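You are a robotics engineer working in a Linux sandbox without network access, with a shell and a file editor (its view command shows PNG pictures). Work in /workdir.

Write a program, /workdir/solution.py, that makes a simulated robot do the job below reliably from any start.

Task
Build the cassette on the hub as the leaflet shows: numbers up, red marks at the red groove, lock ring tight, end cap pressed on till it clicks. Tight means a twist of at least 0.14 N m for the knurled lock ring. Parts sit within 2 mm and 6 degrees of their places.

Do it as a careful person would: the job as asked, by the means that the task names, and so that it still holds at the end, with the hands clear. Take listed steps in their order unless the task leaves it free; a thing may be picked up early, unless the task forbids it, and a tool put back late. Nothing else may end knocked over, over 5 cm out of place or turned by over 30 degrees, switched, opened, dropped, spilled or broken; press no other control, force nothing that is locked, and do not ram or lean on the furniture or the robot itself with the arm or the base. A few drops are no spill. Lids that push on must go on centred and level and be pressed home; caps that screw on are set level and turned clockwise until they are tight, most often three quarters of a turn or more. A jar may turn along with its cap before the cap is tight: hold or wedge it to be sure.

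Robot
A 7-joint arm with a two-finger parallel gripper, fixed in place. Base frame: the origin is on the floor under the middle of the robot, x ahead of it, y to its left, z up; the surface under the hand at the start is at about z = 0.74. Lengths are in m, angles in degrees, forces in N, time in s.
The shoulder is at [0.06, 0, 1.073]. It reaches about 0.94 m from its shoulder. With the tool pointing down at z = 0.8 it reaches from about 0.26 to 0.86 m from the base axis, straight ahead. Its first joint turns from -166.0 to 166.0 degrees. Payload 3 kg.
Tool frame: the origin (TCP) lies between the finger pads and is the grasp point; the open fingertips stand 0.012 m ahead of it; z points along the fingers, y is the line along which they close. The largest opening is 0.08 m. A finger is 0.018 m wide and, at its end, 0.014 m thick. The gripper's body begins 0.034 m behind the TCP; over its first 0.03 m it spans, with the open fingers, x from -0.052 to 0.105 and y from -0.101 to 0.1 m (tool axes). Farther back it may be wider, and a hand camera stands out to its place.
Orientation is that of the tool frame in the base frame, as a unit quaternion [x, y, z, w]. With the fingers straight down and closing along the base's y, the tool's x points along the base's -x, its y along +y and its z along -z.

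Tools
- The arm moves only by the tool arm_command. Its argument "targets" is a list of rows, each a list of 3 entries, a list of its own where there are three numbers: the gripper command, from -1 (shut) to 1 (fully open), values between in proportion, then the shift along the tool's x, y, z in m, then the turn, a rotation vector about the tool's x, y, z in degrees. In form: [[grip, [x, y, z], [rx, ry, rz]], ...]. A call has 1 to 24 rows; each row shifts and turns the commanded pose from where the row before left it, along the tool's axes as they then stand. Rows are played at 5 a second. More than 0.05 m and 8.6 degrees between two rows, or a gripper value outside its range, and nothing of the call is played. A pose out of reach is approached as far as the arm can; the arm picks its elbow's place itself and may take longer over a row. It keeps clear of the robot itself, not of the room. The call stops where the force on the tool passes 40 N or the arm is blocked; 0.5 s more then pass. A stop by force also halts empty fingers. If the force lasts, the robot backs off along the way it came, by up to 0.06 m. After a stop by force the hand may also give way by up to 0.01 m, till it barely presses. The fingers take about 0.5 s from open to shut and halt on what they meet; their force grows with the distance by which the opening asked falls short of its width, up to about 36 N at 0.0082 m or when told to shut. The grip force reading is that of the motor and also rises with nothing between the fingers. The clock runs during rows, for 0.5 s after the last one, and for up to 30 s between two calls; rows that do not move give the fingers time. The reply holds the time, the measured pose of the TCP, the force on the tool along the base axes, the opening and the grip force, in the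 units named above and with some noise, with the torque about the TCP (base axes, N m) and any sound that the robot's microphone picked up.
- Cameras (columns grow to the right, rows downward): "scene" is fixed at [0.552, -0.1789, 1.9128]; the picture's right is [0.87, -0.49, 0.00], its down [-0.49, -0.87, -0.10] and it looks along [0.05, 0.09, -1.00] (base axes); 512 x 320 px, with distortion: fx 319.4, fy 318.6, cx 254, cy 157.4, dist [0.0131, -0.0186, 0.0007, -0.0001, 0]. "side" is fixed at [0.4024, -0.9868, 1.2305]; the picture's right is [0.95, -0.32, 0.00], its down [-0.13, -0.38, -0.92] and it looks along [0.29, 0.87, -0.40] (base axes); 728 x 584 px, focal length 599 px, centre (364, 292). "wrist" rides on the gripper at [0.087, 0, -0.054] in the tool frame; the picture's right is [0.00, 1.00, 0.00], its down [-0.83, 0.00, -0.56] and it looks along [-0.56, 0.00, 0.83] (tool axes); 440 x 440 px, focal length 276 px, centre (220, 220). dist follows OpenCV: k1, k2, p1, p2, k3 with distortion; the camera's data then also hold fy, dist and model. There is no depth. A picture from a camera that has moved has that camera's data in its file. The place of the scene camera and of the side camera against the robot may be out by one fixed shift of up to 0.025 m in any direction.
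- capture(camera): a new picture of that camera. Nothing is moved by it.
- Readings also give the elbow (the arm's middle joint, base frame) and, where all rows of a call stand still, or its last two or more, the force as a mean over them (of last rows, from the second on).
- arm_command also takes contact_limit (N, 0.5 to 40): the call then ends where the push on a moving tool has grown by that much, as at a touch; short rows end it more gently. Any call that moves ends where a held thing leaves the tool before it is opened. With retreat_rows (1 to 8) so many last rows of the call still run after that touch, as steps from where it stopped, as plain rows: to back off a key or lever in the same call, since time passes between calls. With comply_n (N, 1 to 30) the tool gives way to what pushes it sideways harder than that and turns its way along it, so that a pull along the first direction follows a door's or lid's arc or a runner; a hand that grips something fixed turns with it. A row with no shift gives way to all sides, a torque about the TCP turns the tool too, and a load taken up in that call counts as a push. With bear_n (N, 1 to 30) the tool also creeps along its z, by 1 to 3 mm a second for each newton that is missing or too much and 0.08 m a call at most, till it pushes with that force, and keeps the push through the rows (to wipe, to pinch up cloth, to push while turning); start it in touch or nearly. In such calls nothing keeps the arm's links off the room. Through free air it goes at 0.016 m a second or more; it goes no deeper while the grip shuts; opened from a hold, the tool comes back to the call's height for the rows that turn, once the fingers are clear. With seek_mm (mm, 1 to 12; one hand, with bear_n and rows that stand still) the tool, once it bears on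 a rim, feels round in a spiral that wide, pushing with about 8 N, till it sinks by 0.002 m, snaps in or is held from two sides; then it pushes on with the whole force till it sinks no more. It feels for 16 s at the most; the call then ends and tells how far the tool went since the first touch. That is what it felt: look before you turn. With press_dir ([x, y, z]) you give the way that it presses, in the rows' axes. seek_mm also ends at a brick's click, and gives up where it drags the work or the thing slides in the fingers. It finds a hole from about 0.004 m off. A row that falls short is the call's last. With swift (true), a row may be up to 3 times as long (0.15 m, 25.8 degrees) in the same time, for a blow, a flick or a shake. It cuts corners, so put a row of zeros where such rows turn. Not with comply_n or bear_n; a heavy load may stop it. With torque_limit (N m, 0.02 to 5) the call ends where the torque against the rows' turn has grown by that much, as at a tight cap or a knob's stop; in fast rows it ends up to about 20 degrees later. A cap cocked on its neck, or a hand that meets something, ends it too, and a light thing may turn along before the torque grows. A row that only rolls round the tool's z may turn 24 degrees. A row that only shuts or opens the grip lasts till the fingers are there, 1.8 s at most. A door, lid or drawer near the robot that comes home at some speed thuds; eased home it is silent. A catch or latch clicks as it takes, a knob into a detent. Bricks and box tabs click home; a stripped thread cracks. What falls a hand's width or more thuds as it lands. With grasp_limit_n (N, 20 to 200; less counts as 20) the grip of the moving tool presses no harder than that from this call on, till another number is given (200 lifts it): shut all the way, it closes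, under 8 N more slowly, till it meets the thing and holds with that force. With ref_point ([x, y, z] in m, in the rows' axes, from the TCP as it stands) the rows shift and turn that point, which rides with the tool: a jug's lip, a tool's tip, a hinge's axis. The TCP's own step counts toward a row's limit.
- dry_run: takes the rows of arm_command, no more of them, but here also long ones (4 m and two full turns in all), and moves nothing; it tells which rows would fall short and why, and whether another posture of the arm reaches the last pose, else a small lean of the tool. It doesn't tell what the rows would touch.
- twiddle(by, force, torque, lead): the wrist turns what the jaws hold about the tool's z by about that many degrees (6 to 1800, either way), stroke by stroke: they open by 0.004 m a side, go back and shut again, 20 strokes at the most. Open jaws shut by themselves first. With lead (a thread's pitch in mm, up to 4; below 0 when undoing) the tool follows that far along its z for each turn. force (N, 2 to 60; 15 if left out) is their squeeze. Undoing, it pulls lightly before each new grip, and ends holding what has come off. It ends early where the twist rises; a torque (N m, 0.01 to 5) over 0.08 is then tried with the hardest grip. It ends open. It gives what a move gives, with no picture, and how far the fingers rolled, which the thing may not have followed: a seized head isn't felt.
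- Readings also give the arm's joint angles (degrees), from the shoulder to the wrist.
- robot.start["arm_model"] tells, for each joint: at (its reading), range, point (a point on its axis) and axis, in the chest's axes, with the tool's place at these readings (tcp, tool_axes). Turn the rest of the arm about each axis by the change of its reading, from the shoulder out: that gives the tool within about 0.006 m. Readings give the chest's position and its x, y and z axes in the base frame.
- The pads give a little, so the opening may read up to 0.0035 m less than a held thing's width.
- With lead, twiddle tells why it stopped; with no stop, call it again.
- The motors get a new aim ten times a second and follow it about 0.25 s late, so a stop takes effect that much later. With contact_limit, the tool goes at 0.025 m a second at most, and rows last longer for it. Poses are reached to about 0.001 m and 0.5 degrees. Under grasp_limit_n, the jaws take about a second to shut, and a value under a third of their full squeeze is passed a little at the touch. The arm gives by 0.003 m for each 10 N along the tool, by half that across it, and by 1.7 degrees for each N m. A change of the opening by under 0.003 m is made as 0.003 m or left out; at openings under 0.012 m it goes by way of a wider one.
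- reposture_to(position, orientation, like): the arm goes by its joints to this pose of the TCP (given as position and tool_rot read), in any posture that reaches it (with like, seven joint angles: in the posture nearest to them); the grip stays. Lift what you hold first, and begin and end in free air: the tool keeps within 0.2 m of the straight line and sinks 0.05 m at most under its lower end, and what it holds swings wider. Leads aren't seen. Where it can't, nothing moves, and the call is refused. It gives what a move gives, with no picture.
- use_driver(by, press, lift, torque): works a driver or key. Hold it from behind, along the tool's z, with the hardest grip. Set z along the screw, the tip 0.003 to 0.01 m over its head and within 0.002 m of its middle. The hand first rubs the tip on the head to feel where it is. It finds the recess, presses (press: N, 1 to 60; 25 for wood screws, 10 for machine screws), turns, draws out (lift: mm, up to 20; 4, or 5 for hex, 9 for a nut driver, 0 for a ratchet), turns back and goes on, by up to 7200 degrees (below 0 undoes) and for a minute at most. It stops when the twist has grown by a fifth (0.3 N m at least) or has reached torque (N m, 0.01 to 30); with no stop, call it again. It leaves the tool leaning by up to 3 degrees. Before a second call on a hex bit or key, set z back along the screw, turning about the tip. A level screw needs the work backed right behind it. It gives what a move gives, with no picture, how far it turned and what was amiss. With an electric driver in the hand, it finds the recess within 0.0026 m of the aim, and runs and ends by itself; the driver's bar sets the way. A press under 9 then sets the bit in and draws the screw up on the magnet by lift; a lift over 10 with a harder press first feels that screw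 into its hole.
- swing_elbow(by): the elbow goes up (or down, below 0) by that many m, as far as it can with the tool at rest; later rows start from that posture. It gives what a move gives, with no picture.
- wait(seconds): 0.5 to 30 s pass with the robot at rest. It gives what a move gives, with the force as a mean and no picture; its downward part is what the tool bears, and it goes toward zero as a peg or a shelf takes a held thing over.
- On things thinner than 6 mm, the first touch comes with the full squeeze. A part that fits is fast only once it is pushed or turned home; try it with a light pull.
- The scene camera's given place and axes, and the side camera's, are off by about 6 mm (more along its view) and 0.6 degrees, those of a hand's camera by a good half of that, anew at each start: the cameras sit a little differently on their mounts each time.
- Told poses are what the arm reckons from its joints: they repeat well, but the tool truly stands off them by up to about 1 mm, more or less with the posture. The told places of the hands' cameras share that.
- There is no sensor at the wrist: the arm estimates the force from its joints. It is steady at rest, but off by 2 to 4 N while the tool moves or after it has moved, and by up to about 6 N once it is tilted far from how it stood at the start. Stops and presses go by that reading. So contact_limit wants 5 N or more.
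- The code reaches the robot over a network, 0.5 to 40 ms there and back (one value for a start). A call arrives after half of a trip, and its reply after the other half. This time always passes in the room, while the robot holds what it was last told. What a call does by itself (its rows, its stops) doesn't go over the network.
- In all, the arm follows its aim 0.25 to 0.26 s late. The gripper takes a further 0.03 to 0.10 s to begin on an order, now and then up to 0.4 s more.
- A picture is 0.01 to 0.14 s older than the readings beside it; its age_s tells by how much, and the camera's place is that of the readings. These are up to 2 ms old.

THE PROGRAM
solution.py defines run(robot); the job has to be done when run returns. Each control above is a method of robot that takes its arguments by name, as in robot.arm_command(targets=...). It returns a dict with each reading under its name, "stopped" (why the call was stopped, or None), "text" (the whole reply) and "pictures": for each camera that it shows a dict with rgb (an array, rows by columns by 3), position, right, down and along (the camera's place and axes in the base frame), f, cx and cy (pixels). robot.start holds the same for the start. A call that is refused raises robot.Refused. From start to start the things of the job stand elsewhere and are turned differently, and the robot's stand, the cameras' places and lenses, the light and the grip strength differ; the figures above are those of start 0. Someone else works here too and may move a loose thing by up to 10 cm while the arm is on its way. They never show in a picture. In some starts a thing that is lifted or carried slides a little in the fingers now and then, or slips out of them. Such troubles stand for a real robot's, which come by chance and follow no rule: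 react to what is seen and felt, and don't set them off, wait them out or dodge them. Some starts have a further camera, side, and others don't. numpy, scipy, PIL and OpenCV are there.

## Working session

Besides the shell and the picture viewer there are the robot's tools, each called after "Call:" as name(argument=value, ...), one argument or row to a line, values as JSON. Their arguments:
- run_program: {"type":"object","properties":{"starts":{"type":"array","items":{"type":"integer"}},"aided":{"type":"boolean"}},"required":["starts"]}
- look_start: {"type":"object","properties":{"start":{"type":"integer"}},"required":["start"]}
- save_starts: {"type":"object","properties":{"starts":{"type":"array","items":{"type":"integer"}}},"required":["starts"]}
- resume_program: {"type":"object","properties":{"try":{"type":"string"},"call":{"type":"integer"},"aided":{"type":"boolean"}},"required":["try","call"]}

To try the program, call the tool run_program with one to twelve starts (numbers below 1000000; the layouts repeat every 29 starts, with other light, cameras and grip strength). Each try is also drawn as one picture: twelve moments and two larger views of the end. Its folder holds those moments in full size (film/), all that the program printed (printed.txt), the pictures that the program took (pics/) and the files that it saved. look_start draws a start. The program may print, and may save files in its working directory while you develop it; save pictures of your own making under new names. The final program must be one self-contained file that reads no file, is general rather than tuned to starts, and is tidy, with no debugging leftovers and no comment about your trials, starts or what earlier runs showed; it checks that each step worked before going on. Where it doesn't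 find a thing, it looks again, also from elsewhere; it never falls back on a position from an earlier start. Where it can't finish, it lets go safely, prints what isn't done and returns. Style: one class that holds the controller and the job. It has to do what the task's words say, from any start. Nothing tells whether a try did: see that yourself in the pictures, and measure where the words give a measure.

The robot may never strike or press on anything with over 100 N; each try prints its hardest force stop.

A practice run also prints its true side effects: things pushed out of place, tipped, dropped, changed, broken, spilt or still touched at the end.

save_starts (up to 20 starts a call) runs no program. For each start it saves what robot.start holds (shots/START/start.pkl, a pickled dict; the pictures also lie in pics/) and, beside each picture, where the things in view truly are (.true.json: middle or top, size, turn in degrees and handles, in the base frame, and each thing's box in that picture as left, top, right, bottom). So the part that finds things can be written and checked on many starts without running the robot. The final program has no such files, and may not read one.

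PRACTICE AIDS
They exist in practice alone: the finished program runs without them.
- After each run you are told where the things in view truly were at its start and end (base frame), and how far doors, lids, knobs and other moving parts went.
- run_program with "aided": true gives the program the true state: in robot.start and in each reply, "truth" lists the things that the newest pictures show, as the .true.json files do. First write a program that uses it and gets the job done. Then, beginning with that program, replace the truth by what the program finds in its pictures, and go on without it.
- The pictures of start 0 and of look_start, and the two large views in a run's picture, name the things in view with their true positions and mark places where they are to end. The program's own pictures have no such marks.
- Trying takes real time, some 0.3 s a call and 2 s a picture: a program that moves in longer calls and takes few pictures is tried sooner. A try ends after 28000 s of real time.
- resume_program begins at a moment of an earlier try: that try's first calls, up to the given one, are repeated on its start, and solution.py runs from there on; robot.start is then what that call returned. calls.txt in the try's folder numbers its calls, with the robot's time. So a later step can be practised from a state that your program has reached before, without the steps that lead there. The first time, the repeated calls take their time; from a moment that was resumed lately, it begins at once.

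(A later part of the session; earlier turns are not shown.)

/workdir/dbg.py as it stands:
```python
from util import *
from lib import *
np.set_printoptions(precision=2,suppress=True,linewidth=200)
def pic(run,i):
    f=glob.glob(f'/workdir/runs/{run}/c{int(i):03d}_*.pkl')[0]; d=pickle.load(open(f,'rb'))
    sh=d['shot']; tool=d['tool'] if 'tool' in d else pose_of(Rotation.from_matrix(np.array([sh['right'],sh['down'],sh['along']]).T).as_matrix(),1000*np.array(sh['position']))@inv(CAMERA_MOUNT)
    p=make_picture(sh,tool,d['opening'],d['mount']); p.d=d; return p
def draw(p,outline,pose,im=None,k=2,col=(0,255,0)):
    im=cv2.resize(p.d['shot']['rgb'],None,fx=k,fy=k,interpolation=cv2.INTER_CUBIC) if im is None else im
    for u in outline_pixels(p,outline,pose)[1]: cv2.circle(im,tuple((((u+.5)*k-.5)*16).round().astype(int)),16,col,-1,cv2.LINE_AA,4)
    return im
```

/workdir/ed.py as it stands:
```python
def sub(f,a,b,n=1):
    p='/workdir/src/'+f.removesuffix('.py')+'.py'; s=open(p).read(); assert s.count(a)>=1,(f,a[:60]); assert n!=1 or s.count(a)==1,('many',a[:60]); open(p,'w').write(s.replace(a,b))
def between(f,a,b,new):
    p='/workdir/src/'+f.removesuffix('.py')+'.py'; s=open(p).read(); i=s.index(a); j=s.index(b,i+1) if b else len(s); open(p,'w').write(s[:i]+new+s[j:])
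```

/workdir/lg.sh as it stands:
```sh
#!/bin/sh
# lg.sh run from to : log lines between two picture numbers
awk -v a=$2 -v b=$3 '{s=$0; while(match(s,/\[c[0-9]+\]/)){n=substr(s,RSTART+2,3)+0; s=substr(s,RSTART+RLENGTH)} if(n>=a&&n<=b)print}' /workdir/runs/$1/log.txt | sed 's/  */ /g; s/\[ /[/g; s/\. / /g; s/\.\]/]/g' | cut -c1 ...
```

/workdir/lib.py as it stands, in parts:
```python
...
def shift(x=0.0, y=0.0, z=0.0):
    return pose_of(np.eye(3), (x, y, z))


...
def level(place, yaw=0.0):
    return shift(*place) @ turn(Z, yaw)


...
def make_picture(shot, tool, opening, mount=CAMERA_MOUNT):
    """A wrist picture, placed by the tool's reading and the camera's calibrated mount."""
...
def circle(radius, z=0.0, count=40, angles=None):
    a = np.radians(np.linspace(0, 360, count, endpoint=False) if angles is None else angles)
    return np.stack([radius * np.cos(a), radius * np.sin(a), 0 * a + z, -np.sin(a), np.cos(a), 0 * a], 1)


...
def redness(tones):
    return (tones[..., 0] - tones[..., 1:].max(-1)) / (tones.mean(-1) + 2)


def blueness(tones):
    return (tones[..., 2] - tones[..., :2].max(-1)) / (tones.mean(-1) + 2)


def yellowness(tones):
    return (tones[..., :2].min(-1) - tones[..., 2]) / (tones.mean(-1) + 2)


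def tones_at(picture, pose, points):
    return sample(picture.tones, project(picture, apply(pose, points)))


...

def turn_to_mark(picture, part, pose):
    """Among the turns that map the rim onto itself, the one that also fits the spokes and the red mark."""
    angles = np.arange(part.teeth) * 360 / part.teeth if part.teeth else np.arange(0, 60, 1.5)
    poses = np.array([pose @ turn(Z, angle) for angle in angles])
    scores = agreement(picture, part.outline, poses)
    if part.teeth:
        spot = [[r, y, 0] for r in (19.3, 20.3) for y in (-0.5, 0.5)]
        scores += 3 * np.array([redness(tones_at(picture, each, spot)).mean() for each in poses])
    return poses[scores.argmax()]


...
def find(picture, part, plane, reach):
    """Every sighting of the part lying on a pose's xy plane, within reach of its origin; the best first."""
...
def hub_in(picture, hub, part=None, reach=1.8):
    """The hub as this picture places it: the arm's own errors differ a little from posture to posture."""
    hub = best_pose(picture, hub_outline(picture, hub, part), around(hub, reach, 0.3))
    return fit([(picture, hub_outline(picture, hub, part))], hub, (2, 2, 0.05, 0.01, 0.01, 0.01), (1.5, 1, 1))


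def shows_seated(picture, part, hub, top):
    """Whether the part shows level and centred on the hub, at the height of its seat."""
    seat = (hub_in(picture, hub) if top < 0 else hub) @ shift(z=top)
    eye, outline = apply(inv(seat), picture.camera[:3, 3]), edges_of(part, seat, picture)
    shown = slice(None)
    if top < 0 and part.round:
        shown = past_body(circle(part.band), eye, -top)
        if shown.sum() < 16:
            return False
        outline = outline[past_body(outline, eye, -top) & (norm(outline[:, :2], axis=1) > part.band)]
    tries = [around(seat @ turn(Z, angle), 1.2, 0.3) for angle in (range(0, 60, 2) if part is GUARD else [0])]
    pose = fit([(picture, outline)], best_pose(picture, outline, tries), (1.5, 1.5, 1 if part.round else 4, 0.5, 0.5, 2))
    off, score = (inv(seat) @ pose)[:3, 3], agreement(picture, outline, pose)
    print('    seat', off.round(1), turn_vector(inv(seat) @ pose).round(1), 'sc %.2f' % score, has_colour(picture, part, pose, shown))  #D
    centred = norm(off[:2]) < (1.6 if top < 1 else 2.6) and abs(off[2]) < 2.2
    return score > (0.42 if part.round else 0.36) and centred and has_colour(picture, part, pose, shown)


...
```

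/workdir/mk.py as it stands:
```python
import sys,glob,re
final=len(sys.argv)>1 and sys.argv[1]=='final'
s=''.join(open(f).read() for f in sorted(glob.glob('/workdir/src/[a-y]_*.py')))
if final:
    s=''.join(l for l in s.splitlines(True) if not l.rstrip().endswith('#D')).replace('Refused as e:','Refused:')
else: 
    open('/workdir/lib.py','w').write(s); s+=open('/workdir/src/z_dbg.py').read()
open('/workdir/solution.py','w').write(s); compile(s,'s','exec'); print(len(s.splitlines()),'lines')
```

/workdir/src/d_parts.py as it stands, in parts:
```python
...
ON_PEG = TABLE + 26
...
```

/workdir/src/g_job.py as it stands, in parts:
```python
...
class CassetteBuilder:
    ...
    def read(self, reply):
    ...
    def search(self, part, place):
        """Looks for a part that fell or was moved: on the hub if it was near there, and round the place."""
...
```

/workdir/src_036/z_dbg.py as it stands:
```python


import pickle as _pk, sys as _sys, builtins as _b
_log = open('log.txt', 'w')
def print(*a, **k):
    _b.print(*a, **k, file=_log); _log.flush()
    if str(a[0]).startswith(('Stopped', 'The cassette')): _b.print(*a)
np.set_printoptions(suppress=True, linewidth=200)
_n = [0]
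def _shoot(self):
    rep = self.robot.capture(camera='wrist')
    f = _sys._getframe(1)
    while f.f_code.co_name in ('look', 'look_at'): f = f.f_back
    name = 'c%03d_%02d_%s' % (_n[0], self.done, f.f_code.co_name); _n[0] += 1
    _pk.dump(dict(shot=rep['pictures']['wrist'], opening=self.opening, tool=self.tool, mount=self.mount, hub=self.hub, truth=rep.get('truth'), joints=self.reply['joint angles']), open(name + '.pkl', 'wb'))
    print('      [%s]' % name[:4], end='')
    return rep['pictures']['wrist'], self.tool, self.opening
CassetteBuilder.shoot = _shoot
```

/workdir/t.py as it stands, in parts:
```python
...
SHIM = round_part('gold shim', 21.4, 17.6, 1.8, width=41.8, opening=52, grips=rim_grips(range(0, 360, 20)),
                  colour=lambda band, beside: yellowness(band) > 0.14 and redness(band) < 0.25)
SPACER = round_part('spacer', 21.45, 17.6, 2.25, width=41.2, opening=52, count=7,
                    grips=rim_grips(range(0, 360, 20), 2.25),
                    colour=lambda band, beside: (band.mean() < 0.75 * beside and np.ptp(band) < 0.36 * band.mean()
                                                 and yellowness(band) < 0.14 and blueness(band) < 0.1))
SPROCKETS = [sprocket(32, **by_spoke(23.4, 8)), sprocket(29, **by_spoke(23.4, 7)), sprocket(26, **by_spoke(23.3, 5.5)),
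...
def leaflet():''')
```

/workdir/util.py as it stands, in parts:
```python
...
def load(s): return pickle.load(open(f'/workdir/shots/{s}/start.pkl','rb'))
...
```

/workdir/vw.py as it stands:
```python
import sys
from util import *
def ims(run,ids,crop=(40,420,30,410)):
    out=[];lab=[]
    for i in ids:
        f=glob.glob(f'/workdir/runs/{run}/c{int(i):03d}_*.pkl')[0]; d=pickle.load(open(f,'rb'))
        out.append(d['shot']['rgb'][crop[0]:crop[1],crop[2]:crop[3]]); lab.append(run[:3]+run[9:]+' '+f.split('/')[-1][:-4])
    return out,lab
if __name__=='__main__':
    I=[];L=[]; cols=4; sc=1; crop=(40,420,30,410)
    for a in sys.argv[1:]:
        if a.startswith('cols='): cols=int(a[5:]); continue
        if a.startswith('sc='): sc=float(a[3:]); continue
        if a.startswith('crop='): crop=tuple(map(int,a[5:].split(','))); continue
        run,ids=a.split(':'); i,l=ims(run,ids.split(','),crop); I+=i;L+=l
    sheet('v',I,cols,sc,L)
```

```bash
cd /workdir && ls runs | cut -c1-3 | uniq -c | tail -14 | tr '\n' ' '; ls runs/036_start100 | head -14; python3 - <<'EOF'
import json,glob
f=glob.glob('/workdir/shots/3/pics/*scene*.true.json')[0]
d=json.load(open(f)); print(type(d), len(d)); 
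for x in (d if isinstance(d,list) else d['things'])[:24]: print({k:v for k,v in x.items() if k in('name','centre','top','middle')})
EOF
```

```text
      2 024       6 025       1 026       6 027       3 028       1 029       2 030       2 031       2 032       8 033       6 034       6 035      12 036       5 037 c000_00_tour.pkl
c001_00_tour.pkl
c002_00_tour.pkl
c003_00_get_bearings.pkl
c004_00_get_bearings.pkl
c005_00_view.pkl
c006_00_view.pkl
c007_00_view.pkl
c008_00_view.pkl
c009_00_search.pkl
c010_00_inspect.pkl
c011_00_inspect.pkl
c012_00_search.pkl
c013_00_inspect.pkl
<class 'dict'> 2
{'name': 'spoke guard', 'centre': [0.749, 0.134, 0.765]}
{'name': 'gold shim', 'centre': [0.651, 0.051, 0.765]}
{'name': 'thirty-two tooth sprocket', 'centre': [0.714, -0.437, 0.765]}
{'name': 'black spacer', 'centre': [0.519, -0.092, 0.765]}
{'name': 'twenty-nine tooth sprocket', 'centre': [0.763, -0.03, 0.765]}
{'name': 'black spacer', 'centre': [0.517, -0.017, 0.765]}
{'name': 'twenty-six tooth sprocket', 'centre': [0.716, -0.593, 0.765]}
{'name': 'black spacer', 'centre': [0.496, -0.353, 0.765]}
{'name': 'twenty-three tooth sprocket', 'centre': [0.618, -0.049, 0.765]}
{'name': 'black spacer', 'centre': [0.489, -0.428, 0.765]}
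{'name': 'twenty tooth sprocket', 'centre': [0.584, -0.606, 0.765]}
{'name': 'black spacer', 'centre': [0.483, -0.503, 0.765]}
{'name': 'eighteen tooth sprocket', 'centre': [0.603, 0.161, 0.765]}
{'name': 'black spacer', 'centre': [0.476, -0.577, 0.765]}
{'name': 'sixteen tooth sprocket', 'centre': [0.583, -0.379, 0.765]}
{'name': 'black spacer', 'centre': [0.514, 0.128, 0.765]}
```

```bash
cd /workdir && cat > t1.py <<'EOF'
from dbg import *
import json,os
def truth(s):
    d=json.load(open(glob.glob(f'/workdir/shots/{s%29}/pics/*scene*.true.json')[0]))
    return [(x['name'],1000*np.array(x['centre'])) for x in d['things'] if 'centre' in x]
rows=[]
for run in sorted(glob.glob('runs/03[2-7]_*')+glob.glob('runs/02[0-9]_*')):
    s=int(run.split('start')[1].split('_')[0]); run=run[5:]
    if not glob.glob(f'runs/{run}/c000_00_tour.pkl') or not glob.glob(f'runs/{run}/c007*'): continue
    T=truth(s); m=pic(run,7).d['mount']
    for i in range(3):
        p=pic(run,i)
        p=make_picture(p.d['shot'],p.tool,p.opening,m)
        for name,c in T:
            if 'shim' not in name and 'spacer' not in name: continue
            P=Record(**{**vars(SPACER),'colour':lambda a,b:True,'count':0})
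            f=find(p,P,level((*c[:2],ON_PEG)),12)
            if not f: continue
            seen=f[0]
            band,inside,outside=(np.median(tones_at(p,seen.pose,circle(r)[:,:3]),0) for r in (P.band,P.band-7,P.radius+4))
            rows.append((run,i,'shim' in name,seen.score,band,inside,outside,p.white))
pickle.dump(rows,open('tmp/ringcol.pkl','wb')); print(len(rows))
EOF
time python3 t1.py; cat > t2.py <<'EOF'
from dbg import *
R=pickle.load(open('tmp/ringcol.pkl','rb'))
print(len({r[0][9:] for r in R}),'starts')
for k in (True,False):
    r=[x for x in R if x[2]==k]
    F=dict(yel=[yellowness(x[4]) for x in r],red=[redness(x[4]) for x in r],blue=[blueness(x[4]) for x in r],ptp=[np.ptp(x[4])/x[4].mean() for x in r],
      bw=[x[4].mean()/x[7] for x in r],bb=[x[4].mean()/max(x[5].mean(),x[6].mean(),.78*x[7]) for x in r],rw=[x[4][0]/x[7] for x in r],yabs=[(x[4][:2].min()-x[4][2]) for x in r],
      yrel=[yellowness(x[4])-yellowness(x[5]) for x in r])
    print('shim' if k else 'spacer',len(r))
    for n,v in F.items(): print('  ',n,np.percentile(v,[0,1,10,50,90,99,100]).round(2))
EOF
python3 t2.py
```

```text
771
41 starts
shim 101
   yel [0.   0.19 0.21 0.26 0.31 0.32 0.33]
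   red [0.   0.06 0.11 0.14 0.16 0.17 0.18]
   blue [-0.49 -0.49 -0.46 -0.4  -0.33 -0.3   0.  ]
   ptp [nan nan nan nan nan nan nan]
   bw [0.   0.28 0.6  0.65 0.72 0.85 0.86]
   bb [0.   0.36 0.67 0.72 0.79 0.9  0.91]
   rw [0.   0.34 0.75 0.79 0.87 0.98 0.99]
   yabs [0.   1.2  2.44 2.97 3.85 4.42 4.54]
   yrel [0.   0.08 0.17 0.21 0.25 0.27 0.27]
spacer 670
   yel [0.   0.01 0.03 0.07 0.1  0.13 0.16]
   red [0.   0.   0.03 0.06 0.09 0.11 0.11]
   blue [-0.24 -0.22 -0.19 -0.12 -0.07 -0.01  0.  ]
   ptp [nan nan nan nan nan nan nan]
   bw [0.   0.06 0.45 0.53 0.58 0.63 0.68]
   bb [0.   0.08 0.49 0.57 0.62 0.65 0.69]
   rw [0.   0.07 0.5  0.57 0.63 0.69 0.74]
   yabs [0.   0.05 0.35 0.63 0.99 1.29 1.44]
   yrel [-0.02 -0.01  0.    0.02  0.05  0.07  0.09]
real	0m13.516s
user	0m13.303s
sys	0m0.192s
/workdir/t2.py:6: RuntimeWarning: invalid value encountered in scalar divide
  F=dict(yel=[yellowness(x[4]) for x in r],red=[redness(x[4]) for x in r],blue=[blueness(x[4]) for x in r],ptp=[np.ptp(x[4])/x[4].mean() for x in r],
```

```bash
cd /workdir && cat > t2.py <<'EOF'
from dbg import *
R=pickle.load(open('tmp/ringcol.pkl','rb'))
for x in R:
    y=yellowness(x[4])
    if x[4].mean()>0 and (x[2] and y<0.21 or not x[2] and y>0.12): print(x[0],x[1],x[2],round(x[3],2),x[4].round(1),x[5].round(1),x[6].round(1),round(x[7],1),'y %.2f yrel %.2f'%(y,y-yellowness(x[5])))
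EOF
python3 t2.py; grep -h "seat\|^\* " runs/036_start10[0-3]/log.txt | head -20; ./lg.sh 036_start100 0 22
```

```text
025_start1 2 False 0.94 [7.  6.3 5.3] [12.9 12.4 11.4] [10.6  9.   7.3] 13.7 y 0.12 yrel 0.05
025_start1 2 False 0.93 [7.9 7.  5.8] [13.5 13.  11.9] [11.1  9.6  7.7] 13.7 y 0.13 yrel 0.07
034_start15 1 True 0.77 [12.1 10.5  8. ] [14.8 14.4 13.8] [12.3 10.7  9. ] 15.1 y 0.21 yrel 0.17
034_start20 2 False 0.95 [8.  7.1 5.9] [14.6 13.9 13. ] [12.1 10.5  8.5] 14.9 y 0.13 yrel 0.07
034_start21 2 False 0.96 [8.5 7.5 6.3] [15.2 14.6 13.7] [12.6 11.1  9.2] 15.2 y 0.13 yrel 0.07
034_start22 0 True 0.74 [12.4 10.7  8.4] [14.8 14.3 13.7] [12.2 10.5  8.7] 15.8 y 0.19 yrel 0.15
034_start22 1 True 0.72 [12.6 11.   8.4] [14.4 13.9 13.3] [12.1 10.4  8.6] 15.5 y 0.20 yrel 0.17
034_start23 0 True 0.78 [12.9 11.5  8.9] [15.4 15.  14. ] [13.  11.5  9.5] 15.7 y 0.20 yrel 0.14
035_start15 0 True 0.82 [11.5 10.   7.6] [14.6 14.2 13.7] [12.1 10.5  8.9] 14.7 y 0.20 yrel 0.17
035_start15 1 True 0.77 [12.  10.4  7.9] [14.7 14.4 13.8] [12.3 10.7  8.8] 15.1 y 0.21 yrel 0.17
035_start28 2 False 0.96 [8.8 7.9 6.7] [15.6 15.1 14.1] [12.9 11.5  9.6] 15.1 y 0.12 yrel 0.06
035_start28 2 False 0.94 [9.2 8.3 7. ] [15.8 15.3 14.3] [13.4 11.6  9.6] 15.1 y 0.13 yrel 0.07
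036_start100 2 False 0.96 [7.9 7.2 5.9] [14.5 14.1 13.1] [12.1 10.7  8.7] 14.5 y 0.14 yrel 0.08
036_start100 2 False 0.95 [8.1 7.4 6.2] [14.8 14.4 13.4] [12.4 11.   8.9] 14.5 y 0.13 yrel 0.07
036_start100 2 False 0.94 [8.2 7.5 6.1] [14.3 13.9 12.8] [12.4 10.9  9. ] 14.5 y 0.16 yrel 0.09
036_start107 2 False 0.95 [8.  7.3 6.1] [14.3 14.  12.9] [12.2 10.9  8.8] 14.6 y 0.14 yrel 0.07
036_start108 1 True 0.58 [5.4 4.5 3.3] [6.1 5.5 4.7] [4.4 3.8 2.9] 15.8 y 0.19 yrel 0.08
036_start109 0 True 0.68 [10.2  9.   6.9] [12.6 12.4 11.8] [10.1  8.9  7.4] 13.3 y 0.20 yrel 0.16
036_start111 0 True 0.73 [11.7 10.4  8. ] [14.  13.9 13.2] [11.5 10.1  8.3] 15.0 y 0.20 yrel 0.16
037_start100 2 False 0.96 [7.4 6.7 5.7] [14.2 13.8 12.8] [11.7 10.1  8.2] 14.5 y 0.12 yrel 0.06
037_start100 2 False 0.95 [8.  7.3 6.2] [14.6 14.2 13.2] [12.  10.7  8.7] 14.5 y 0.13 yrel 0.06
037_start100 2 False 0.95 [8.3 7.5 6.3] [14.7 14.3 13.3] [12.3 11.   8.9] 14.5 y 0.13 yrel 0.07
037_start100 2 False 0.94 [8.2 7.4 6.1] [14.5 14.1 13. ] [12.3 10.8  8.9] 14.5 y 0.14 yrel 0.07
037_start107 2 False 0.96 [7.4 6.9 5.8] [14.3 14.  13.1] [11.8 10.5  8.7] 14.6 y 0.13 yrel 0.06
037_start107 2 False 0.95 [7.9 7.4 6.2] [14.3 14.  13.1] [12.2 10.8  8.9] 14.6 y 0.13 yrel 0.06
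037_start108 2 False 0.92 [9.6 8.6 7.2] [15.  14.3 13.3] [12.6 10.9  8.8] 15.1 y 0.13 yrel 0.07
037_start108 2 False 0.93 [9.9 8.8 7.4] [15.2 14.5 13.5] [12.7 11.   9.1] 15.1 y 0.13 yrel 0.07
037_start108 2 False 0.91 [10.3  9.3  7.9] [15.4 14.6 13.5] [12.8 10.9  9. ] 15.1 y 0.13 yrel 0.06
037_start111 0 True 0.73 [11.7 10.4  8. ] [14.  13.9 13.2] [11.5 10.1  8.2] 15.0 y 0.20 yrel 0.16
* spoke guard 69.9
      [c021]    seat [-0.3  0.5 -2.3] [ 0.  -0.   0.2] sc 0.92 True
      [c022]      [c023]      [c024]    seat [-0.2  0.8 -2.5] [ 0.2 -0.   0.1] sc 0.88 True
    seat [-0.5  0.3 -1.7] [0.1 0.1 0.1] sc 0.85 True
    seat [-0.5 -0.1 -2.4] [-0.1  0.   0.1] sc 0.89 True
* gold shim 112.2
      [c043]    seat [0.6 0.2 0.4] [-0.  0.  0.] sc 0.93 True
* 32T sprocket 200.8
      [c050]    seat [ 0.3  0.1 -1.3] [-0.   0.  -0.5] sc 0.69 True
* spacer 229.7
      [c057]    seat [ 0.1 -0.   0.3] [-0.  0.  0.] sc 0.93 True
* 29T sprocket 257.3
      [c064]    seat [ 0.1  0.1 -1.2] [-0.1 -0.3 -0.1] sc 0.56 True
* spacer 283.8
      [c071]    seat [0.2 0.3 0.3] [-0.  0.  0.] sc 0.93 True
* 26T sprocket 310.5
      [c080]    seat [-0.1 -0.2 -1.2] [ 0.  -0.2 -0.7] sc 0.60 True
* spacer 348.2
      [c087]    seat [0.3 0.2 0.4] [-0.1  0.   0. ] sc 0.88 True
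* 23T sprocket 376.8
 [c000] [c001] [c002] [c003] [c004]cal [3.79 -2.99 -3.11] [-0.06 -0.08 -0.26] 0.87
 [c005] [c006] [c007] [c008]hub [649.53 -150.61 890.4 ] groove 180.8 red 0.51 [0.84, 0.79, 0.8, 0.79]
 stock [('spo', 621, 203, 0.95), ('23T', 557, -14, 0.83), ('18T', 474, 180, 0.81), ('14T', 474, 67, 0.79), ('29T', 687, 51, 0.76), ('16T', 643, -265, 0.69), ('gol', 553, 
 [c009] hunches [(430, -179, 757, 0.88)]
 [c010] [c011] INSPECT [430 -179 757] -> [431.7 -178.6 753.5] lean 3 sc 0.87 True
 [c012] hunches [(466, -269, 764, 0.89)]
 [c013] [c014] INSPECT [466 -269 764] -> [467.4 -269.1 759.6] lean 1 sc 0.85 True
* spoke guard 69.9
 grip spoke guard cost 0.30 #0/6 room 45 97.4 yaw 50 pitch 30
 [c015] [c016] hover [621.5 203.3 765.6] d [1 0.6 0.7] [0.1 0.2 0.1] lean 0.0 sc 0.98 0.98
 down [-0.2 -0.3 0.5] F [-0.2, -0.8, 0.9]
 op 10.7 44.3
 [c017] held [-0.4 -0.1 0.2] [-0.2 0.2 -0.4] sc [0.93 0.93] op 10.7
 [c018] held [0 -0 -0] [-0 -0 0.1] sc [0.85 0.85] op 10.7
 sight [-0.4 0.7 25.7] [0.1 0.1 0.2] hub [-0.2 0.1] q 0.76 e [0.2 -0.5 0 ] F [-0.8, -0.9, 0.7]
 [c019] held [-0 0 -0] [-0 -0 -0] sc [0.85 0.85] op 10.7
 sight [-0.2 0.6 5.9] [0.1 0.1 0.2] hub [0 0.3] q 0.82 e [0.5 -0.2 -0 ] F [0.3, -1.7, 1.3]
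 [c020] held [0 -0 -0] [0 -0 0] sc [0.88 0.88] op 10.7
 sight [-0.1 0.3 -32.8] [0.1 0.1 0.2] hub [0.1 0.3] q 0.79 e [0.2 -0.2 0.2] F [-0.8, -1.3, 0.7]
 [c021] seat [-0.3 0.5 -2.3] [0 -0 0.2] sc 0.92 True
```

```bash
cd /workdir && cat > t2.py <<'EOF'
import glob,re,numpy as np,collections
S=collections.defaultdict(list)
for f in glob.glob('runs/03[356]*/log.txt'):
    for b in re.split(r'^\* ',open(f).read(),flags=re.M)[1:]:
        name=b.split('\n')[0].rsplit(' ',1)[0]
        if re.search('LOST|INJECT|NOTON|Stopped',b): continue
        m=re.search(r'seat \[(.*?)\] \[(.*?)\] sc (\S+)',b)
        if m: S[name].append([*map(float,m[1].split()),*map(float,m[2].split()),float(m[3])])
for k,v in S.items():
    v=np.array(v); print('%-14s'%k,len(v),'xy',np.percentile(np.hypot(v[:,0],v[:,1]),[50,100]).round(1),'z',np.percentile(v[:,2],[0,10,50,90,100]).round(1),'sc',np.percentile(v[:,6],[0,10,50]).round(2))
EOF
python3 t2.py
```

```text
spoke guard    17 xy [0.2 0.6] z [-2.3 -1.9 -1.1 -0.8 -0.7] sc [0.92 0.92 0.94]
gold shim      22 xy [0.5 0.9] z [-0.6 -0.1  0.4  0.8  1.1] sc [0.53 0.57 0.95]
32T sprocket   22 xy [0.2 0.4] z [-1.4 -1.3 -0.8 -0.5 -0.3] sc [0.58 0.6  0.64]
spacer         117 xy [0.5 1.3] z [-0.3  0.2  0.9  1.9  2.6] sc [0.54 0.6  0.77]
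29T sprocket   19 xy [0.2 0.8] z [-1.2 -1.1 -0.4  0.   0.1] sc [0.17 0.49 0.53]
26T sprocket   18 xy [0.2 0.4] z [-1.2 -0.9 -0.2  0.   0.2] sc [0.53 0.55 0.58]
23T sprocket   17 xy [0.2 0.4] z [-0.5 -0.2  0.   0.4  0.6] sc [0.47 0.53 0.54]
20T sprocket   17 xy [0.2 0.4] z [-0.6 -0.3  0.2  0.6  1.2] sc [0.46 0.47 0.52]
18T sprocket   15 xy [0.2 0.5] z [-0.9 -0.4  0.   0.3  0.5] sc [0.6  0.61 0.64]
16T sprocket   14 xy [0.3 0.7] z [-1.4 -1.3 -0.6 -0.2 -0.2] sc [0.46 0.51 0.58]
14T sprocket   11 xy [0.5 0.9] z [-1.4 -1.1 -0.7 -0.2 -0.1] sc [0.39 0.59 0.65]
12T sprocket   12 xy [0.6 1.7] z [-1.4 -1.3 -0.6 -0.   2.3] sc [0.58 0.61 0.66]
lock ring      11 xy [0.4 0.8] z [-1.3 -1.1 -0.6 -0.2 -0.1] sc [0.73 0.73 0.76]
end cap        10 xy [1.2 1.6] z [0.1 0.2 0.6 1.  1. ] sc [0.69 0.71 0.72]
```

```bash
cd /workdir && python3 - <<'EOF'
from ed import *
sub('d_parts',"yellowness(band) > 0.14 and redness","yellowness(band) > 0.17 and redness")
sub('d_parts',"and yellowness(band) < 0.14 and","and yellowness(band) < 0.17 and")
sub('e_find',"and abs(off[2]) < 2.2","and -3.5 < off[2] < 2.2")
EOF
./lg.sh 036_start104 88 100; python3 vw.py 036_start104:93,94,95,77 036_start108:123,124,125 035_start26:174 crop=100,340,100,340 sc=1.5
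```

```text
 [c088] held [0.1 -0 0.3] [-0.1 -0.4 -0 ] sc [0.69 0.69] op 6.0
 sight [0.1 0 -1.5] [-0.1 -0.4 0 ] hub [-0 0] q 0.73 e [-0.2 0 0.5] F [1.4, -1.4, -0.4]
 [c089] seat [-0.3 -0.3 -0.1] [-0.1 -0.1 -0.5] sc 0.64 True
* spacer 418.6
 grip spacer cost 0.31 #14/18 room 28 24.4 yaw -80 pitch 30
 [c090] [c091] hover [507.8 -409.3 766.6] d [1.5 1 0 ] [0.1 0 0.2] lean 0.0 sc 0.90 0.89
 down [0.3 0.1 0.2] F [1.7, -1.0, 1.6]
 op 41.5 21.8
 [c092] held [-1.9 0.5 0 ] [-0.1 0.4 0 ] sc [0.94 0.94] op 41.5
 STOP stopped in row 3: the held thing left the tool; the commanded pose is now t [603.2 -50.1 924.7] [1.3, -1.2, 0.3]
 LOST spacer [600 -50 915]
 NOTON op 33.5
 [c093] [c094] [c095] seat [0.6 -1.2 -0.1] [0 0 -0] sc 0.50 True
 seat [0.3 -0.1 -0.2] [-0 -0 0] sc 0.56 True
 seat [0.2 0.4 0 ] [-0 -0 -0] sc 0.56 False
* 20T sprocket 448.7
 grip 20T sprocket cost 0.68 #3/6 room 17 31.1 yaw 56 pitch 40
 [c096] [c097] hover [616.4 -435.8 764.5] d [1.7 1.2 -1.2] [0 0.2 -0.6] lean 0.0 sc 0.92 0.93
 down [0.4 -0.8 1.4] F [0.3, 0.3, 3.3]
 down [0 0.5 1.8] F [1.6, -0.2, 3.0]
 op 6.3 15.1
 [c098] held [0.4 0.2 2.4] [-0.4 -5.8 0.4] sc [0.9 0.9] op 6.3
 [c099] held [-0.1 -0 -2.4] [0.1 5.1 -0.1] sc [0.66 0.65] op 6.3
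 sight [-0.3 -0.1 23.2] [0 5 -0] hub [-0 -0] q 0.54 e [0.2 0 -0.1] F [1.2, -1.1, 0.3]
 [c100] held [-1 -0.1 7.5] [0.5 -18.6 -0.5] sc [0.29 0.8 ] op 6.0
 sight [-1.2 -0.4 13.8] [0.6 -18.7 -0.5] hub [-0.3 0 ] q 0.56 e [-0 0.4 0.3] F [0.4, -1.6, 0.7]
 STOP stopped in row 5: the held thing left the tool; the commanded pose is now t [624.2 -49.7 910.4] [1.5, -0.7, 0.8]
 LOST 20T sprocket [602 -50 901]
```

View /workdir/tmp/v.png

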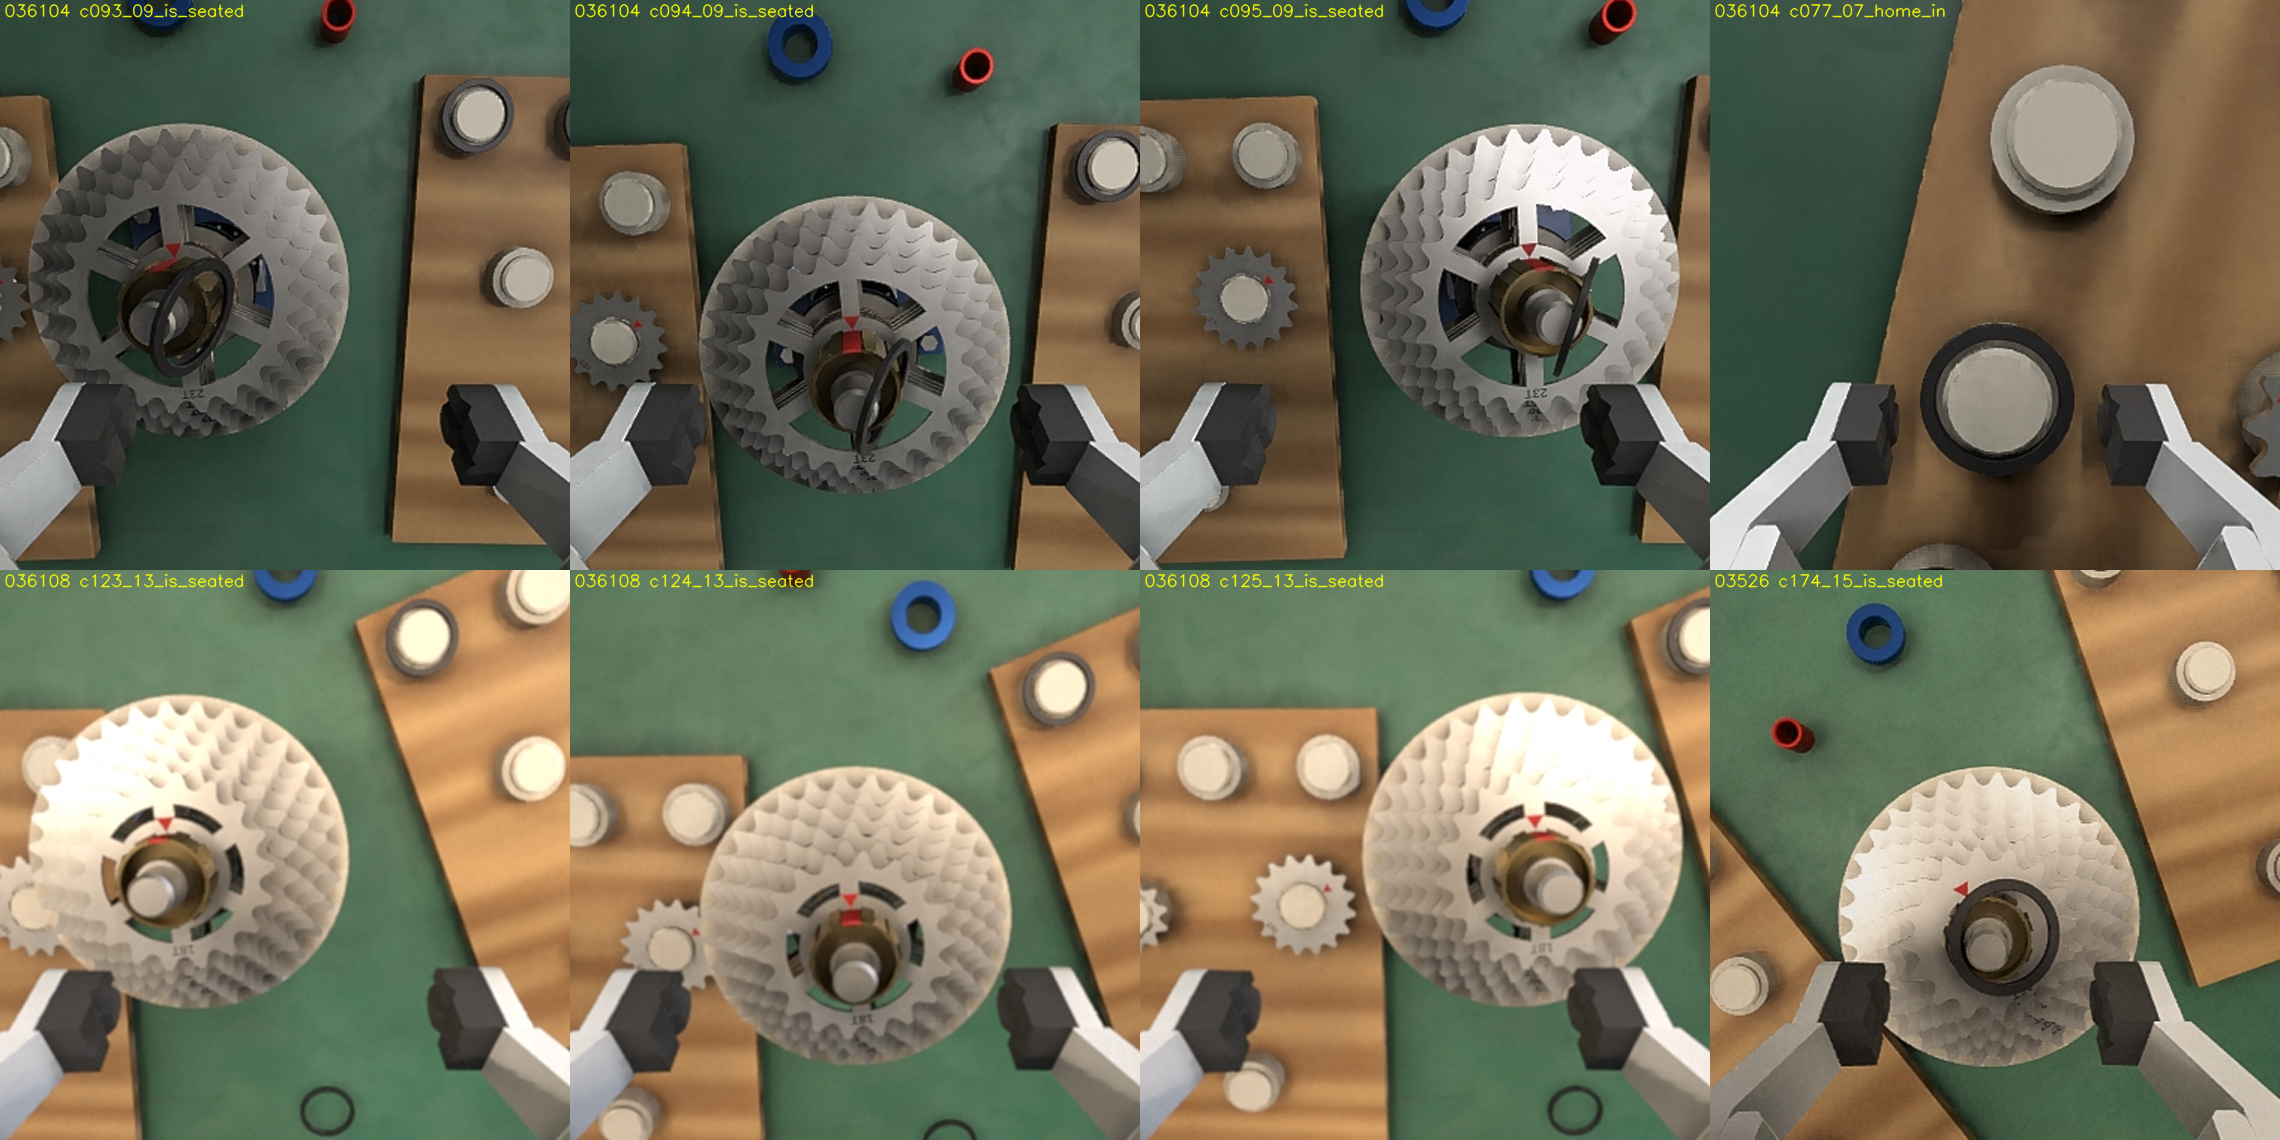

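```bash
cd /workdir && python3 - <<'EOF'
from ed import *
sub('e_find','''def turn_to_mark(''','''def mark_redness(picture, pose):
    """How red the place of a sprocket's mark shows."""
    return redness(tones_at(picture, pose, [[r, y, 0] for r in (19.3, 20.3) for y in (-0.5, 0.5)])).mean()


def turn_to_mark(''')
sub('e_find','''        spot = [[r, y, 0] for r in (19.3, 20.3) for y in (-0.5, 0.5)]
        scores += 3 * np.array([redness(tones_at(picture, each, spot)).mean() for each in poses])''','''        scores += 3 * np.array([mark_redness(picture, each) for each in poses])''')
sub('e_find','''        if shown.sum() < 16:
            return False''','''        if shown.sum() < 16 or part is SPACER and mark_redness(picture, seat @ shift(z=-part.thickness)) > 0.2:
            return False''')
EOF
python3 mk.py; cat > t2.py <<'EOF'
from dbg import *
import re,os
steps=leaflet()
pos=[];
for f in sorted(glob.glob('runs/03[56]*/c*_is_seated.pkl')):
    run=f.split('/')[1]; i,done=map(int,re.search(r'c(\d+)_(\d+)',f).groups())
    part,top=steps[done]
    if part is not SPACER: continue
    p=pic(run,i); hub=hub_in(p,p.d['hub']); r=mark_redness(p,hub@shift(z=top-2.25))
    pos.append((round(float(r),2),run[:3]+run[9:],i))
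pos.sort(); print(len(pos)); print([x[0] for x in pos[::10]]); print(pos[-32:])
EOF
python3 t2.py
```

```text
1341 lines
103
[0.0, 0.02, 0.03, 0.04, 0.04, 0.05, 0.06, 0.07, 0.08, 0.13, 0.54]
[(0.07, '03524', 180), (0.07, '03526', 73), (0.07, '036100', 57), (0.07, '036101', 76), (0.07, '036101', 90), (0.07, '036101', 134), (0.07, '036107', 84), (0.08, '03524', 120), (0.08, '03524', 134), (0.08, '03526', 122), (0.08, '036101', 118), (0.08, '036103', 76), (0.08, '036103', 132), (0.08, '036108', 98), (0.08, '036108', 112), (0.09, '036108', 53), (0.11, '036108', 67), (0.12, '03524', 167), (0.13, '03524', 93), (0.13, '036108', 84), (0.43, '036111', 107), (0.45, '036104', 95), (0.45, '036111', 109), (0.46, '036108', 123), (0.48, '036108', 125), (0.51, '03526', 92), (0.51, '03526', 93), (0.52, '03526', 174), (0.53, '036111', 108), (0.54, '036104', 94), (0.55, '036108', 124), (0.59, '036104', 93)]
```

```bash
cd /workdir && sed -i 's/shift(z=-part.thickness)) > 0.2:/shift(z=-part.thickness)) > 0.28:/' src/e_find.py && python3 mk.py
```

```text
1341 lines
```

Call:
run_program(
  starts=[102,104],
)

```text
start 102: the program ran to its end; ended at 886 s after 639 calls; force stops 0; side effects: none; picture: runs/038_start102/film.png
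truly, at the start (base frame, m): spoke guard middle [0.853, 0.219, 0.765], turned -77.0 degrees; gold shim middle [0.774, 0.118, 0.765], turned -77.0 degrees; thirty-two tooth sprocket middle [0.731, -0.388, 0.765], turned -124.0 degrees; black spacer middle [0.672, -0.048, 0.765], turned -77.0 degrees; twenty-nine tooth sprocket middle [0.899, 0.06, 0.765], turned -27.0 degrees; black spacer middle [0.656, 0.025, 0.765], turned -77.0 degrees; twenty-six tooth sprocket middle [0.749, -0.543, 0.765], turned -69.0 degrees; black spacer middle [0.505, -0.328, 0.765], turned -89.0 degrees; twenty-three tooth sprocket middle [0.761, 0.014, 0.765], turned -102.0 degrees; black spacer middle [0.506, -0.403, 0.765], turned -89.0 degrees; twenty tooth sprocket middle [0.619, -0.571, 0.765], turned -29.0 degrees; black spacer middle [0.508, -0.478, 0.765], turned -89.0 degrees; eighteen tooth sprocket middle [0.705, 0.216, 0.765], turned -47.0 degrees; black spacer middle [0.509, -0.553, 0.765], turned -89.0 degrees; sixteen tooth sprocket middle [0.594, -0.345, 0.765], turned -144.0 degrees; black spacer middle [0.624, 0.167, 0.765], turned -77.0 degrees
truly, at the end (base frame, m): spoke guard middle [0.7, -0.15, 0.85], turned 61.0 degrees; gold shim middle [0.7, -0.151, 0.853], turned -139.0 degrees; thirty-two tooth sprocket middle [0.7, -0.15, 0.855], turned -90.0 degrees; black spacer middle [0.676, -0.056, 0.763], turned -161.0 degrees; twenty-nine tooth sprocket middle [0.7, -0.15, 0.859], turned -90.0 degrees; black spacer middle [0.7, -0.149, 0.87], turned 141.0 degrees; twenty-six tooth sprocket middle [0.7, -0.15, 0.863], turned -90.0 degrees; black spacer middle [0.699, -0.15, 0.861], turned -148.0 degrees; twenty-three tooth sprocket middle [0.7, -0.15, 0.868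], turned -90.0 degrees; black spacer middle [0.7, -0.149, 0.865], turned 72.0 degrees; twenty tooth sprocket middle [0.7, -0.15, 0.872], turned -90.0 degrees; black spacer middle [0.7, -0.149, 0.874], turned 72.0 degrees; eighteen tooth sprocket middle [0.7, -0.15, 0.876], turned -91.0 degrees; black spacer middle [0.701, -0.15, 0.878], turned 34.0 degrees; sixteen tooth sprocket middle [0.699, -0.15, 0.88], turned -90.0 degrees; black spacer middle [0.699, -0.149, 0.857], turned 143.0 degrees
Stopped: the spacer did not go on. Not done: spacer, 14T sprocket, 12T sprocket, lock ring, end cap

start 104: the program ran to its end; ended at 904 s after 659 calls; force stops 0; side effects: none; picture: runs/038_start104/film.png
truly, at the start (base frame, m): spoke guard middle [0.784, 0.309, 0.765], turned -96.0 degrees; gold shim middle [0.675, 0.24, 0.765], turned -96.0 degrees; thirty-two tooth sprocket middle [0.742, -0.264, 0.765], turned -129.0 degrees; black spacer middle [0.525, 0.116, 0.765], turned -96.0 degrees; twenty-nine tooth sprocket middle [0.775, 0.144, 0.765], turned -46.0 degrees; black spacer middle [0.534, 0.191, 0.765], turned -96.0 degrees; twenty-six tooth sprocket middle [0.747, -0.419, 0.765], turned -74.0 degrees; black spacer middle [0.521, -0.185, 0.765], turned -94.0 degrees; twenty-three tooth sprocket middle [0.629, 0.145, 0.765], turned -121.0 degrees; black spacer middle [0.517, -0.26, 0.765], turned -94.0 degrees; twenty tooth sprocket middle [0.616, -0.436, 0.765], turned -34.0 degrees; black spacer middle [0.512, -0.335, 0.765], turned -94.0 degrees; eighteen tooth sprocket middle [0.643, 0.355, 0.765], turned -66.0 degrees; black spacer middle [0.507, -0.41, 0.765], turned -94.0 degrees; sixteen tooth sprocket middle [0.609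, -0.209, 0.765], turned -149.0 degrees; black spacer middle [0.55, 0.335, 0.765], turned -96.0 degrees
truly, at the end (base frame, m): spoke guard middle [0.6, -0.05, 0.85], turned 120.0 degrees; gold shim middle [0.6, -0.051, 0.853], turned -158.0 degrees; thirty-two tooth sprocket middle [0.6, -0.05, 0.855], turned -90.0 degrees; black spacer middle [0.599, -0.049, 0.878], turned 123.0 degrees; twenty-nine tooth sprocket middle [0.6, -0.05, 0.859], turned -90.0 degrees; black spacer middle [0.599, -0.05, 0.874], turned 146.0 degrees; twenty-six tooth sprocket middle [0.6, -0.05, 0.863], turned -90.0 degrees; black spacer middle [0.6, -0.049, 0.865], turned 66.0 degrees; twenty-three tooth sprocket middle [0.6, -0.05, 0.868], turned -90.0 degrees; black spacer middle [0.6, -0.05, 0.857], turned 66.0 degrees; twenty tooth sprocket middle [0.6, -0.05, 0.872], turned -90.0 degrees; black spacer middle [0.6, -0.049, 0.861], turned 67.0 degrees; eighteen tooth sprocket middle [0.6, -0.05, 0.876], turned -90.0 degrees; black spacer middle [0.6, -0.049, 0.87], turned 26.0 degrees; sixteen tooth sprocket middle [0.599, -0.05, 0.88], turned -90.0 degrees; black spacer middle [0.599, -0.05, 0.882], turned -158.0 degrees
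Stopped: the 12T sprocket did not go on. Not done: 12T sprocket, lock ring, end cap
```

```bash
cd /workdir && sed -i "s/m=re.search(r'#(\\\\d+)\/(\\\\d+).\*pitch (\\\\d+)',t); ev.append(('deep' if int(m\[1\])<int(m\[2\]) else 'shallow')+m\[3\])/m=re.search(r'depth (\\\\S+).*pitch (\\\\d+)',t); ev.append('d%sp%s'%(m[1],m[2]) if m else 'g')/" ev.py && python3 ev.py 038; grep -h "grip \|NOGRIP" runs/038_start102/log.txt | cut -c1-100 | tail -22
```

```text
038_start102 20T: BLOCKED [1.2 -1 1.6]
038_start102 16T: LOST[700 -149 922] | take failed op 59.5 | c133 I [699.5 -156.8 889.6] l17 0.45 | d11.0p30 | c145 I [701.2 -149.2 891.3] l5 0.56 | d2.5p30
038_start102 spacer: LOST[671 -50 914] | NOTON op 34.4 | c158 I [676.8 -55.8 766.5] l31 0.89 | NOGRIP spacer 0 | c161 I [676.7 -56.5 764.8] l32 0.90 | NOGRIP spacer 0 | c164 I [676.5 -55.8 764 ] l30 0.85 | == Stopped: the spacer did not go on Not done: s
038_start104 20T: BLOCKED [-0.6 -0.3 0.9
038_start104 18T: LOST[643 356 911] | NOTON op 66.8 | c118 I [642.8 355.7 764.8] l0 0.92 | d13.0p30
038_start104 12T: LOST[630 -170 975] | NOTON op 41.8 | c159 I [615.6 -161.7 754 ] l1 0.87 | d3.7p43 | c160 mark differs | c163 I [615.9 -161.5 753.2] l1 0.87 | d3.7p43 | c167 I [615.9 -161.6 753 ] l1 0.87 | d3.7p43 | take failed op 43.7 | c172 I [616 -156 751.7] l23 0.84 | NOGRIP 12T 0 | c175 I [616.4 -156 751.6] l23 0.84 | NOGRIP 12T 0 | == Stopped: the 12T sprocket did not go on Not d
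  grip 29T sprocket cost 0.50 depth 7.0 room 26 45.0 yaw 123 pitch 30
  grip spacer cost 2.28 depth 13.0 room 21 12.0 yaw 60 pitch 30
  grip 26T sprocket cost 0.40 depth 5.5 room 28 34.8 yaw 141 pitch 30
  grip spacer cost 2.33 depth 13.0 room 20 8.4 yaw -160 pitch 30
  grip 23T sprocket cost 0.41 depth 3.5 room 25 36.9 yaw 108 pitch 30
  grip spacer cost 2.36 depth 13.0 room 21 9.5 yaw 140 pitch 30
  grip 20T sprocket cost 1.03 depth 2.0 room 14 34.5 yaw -179 pitch 40
  grip spacer cost 2.31 depth 13.0 room 20 7.9 yaw -160 pitch 30
  grip 18T sprocket cost 2.19 depth 13.0 room 24 43.4 yaw 58 pitch 30
  grip spacer cost 2.35 depth 11.0 room 33 28.7 yaw -120 pitch 30
  grip 16T sprocket cost 2.40 depth 11.0 room 24 36.5 yaw 36 pitch 30
  grip 16T sprocket cost 2.80 depth 7.2 room 22 11.2 yaw -89 pitch 30
  grip 16T sprocket cost 2.41 depth 11.0 room 17 5.4 yaw 84 pitch 30
  grip 16T sprocket cost 4.36 depth 2.5 room 24 11.8 yaw -127 pitch 30
  grip spacer cost 3.72 depth 7.2 room 8 8.1 yaw 60 pitch 30
  NOGRIP spacer 0
  NOGRIP spacer 0
  NOGRIP spacer 0
  NOGRIP spacer 0
  NOGRIP spacer 0
  NOGRIP spacer 0
  NOGRIP spacer 0
```

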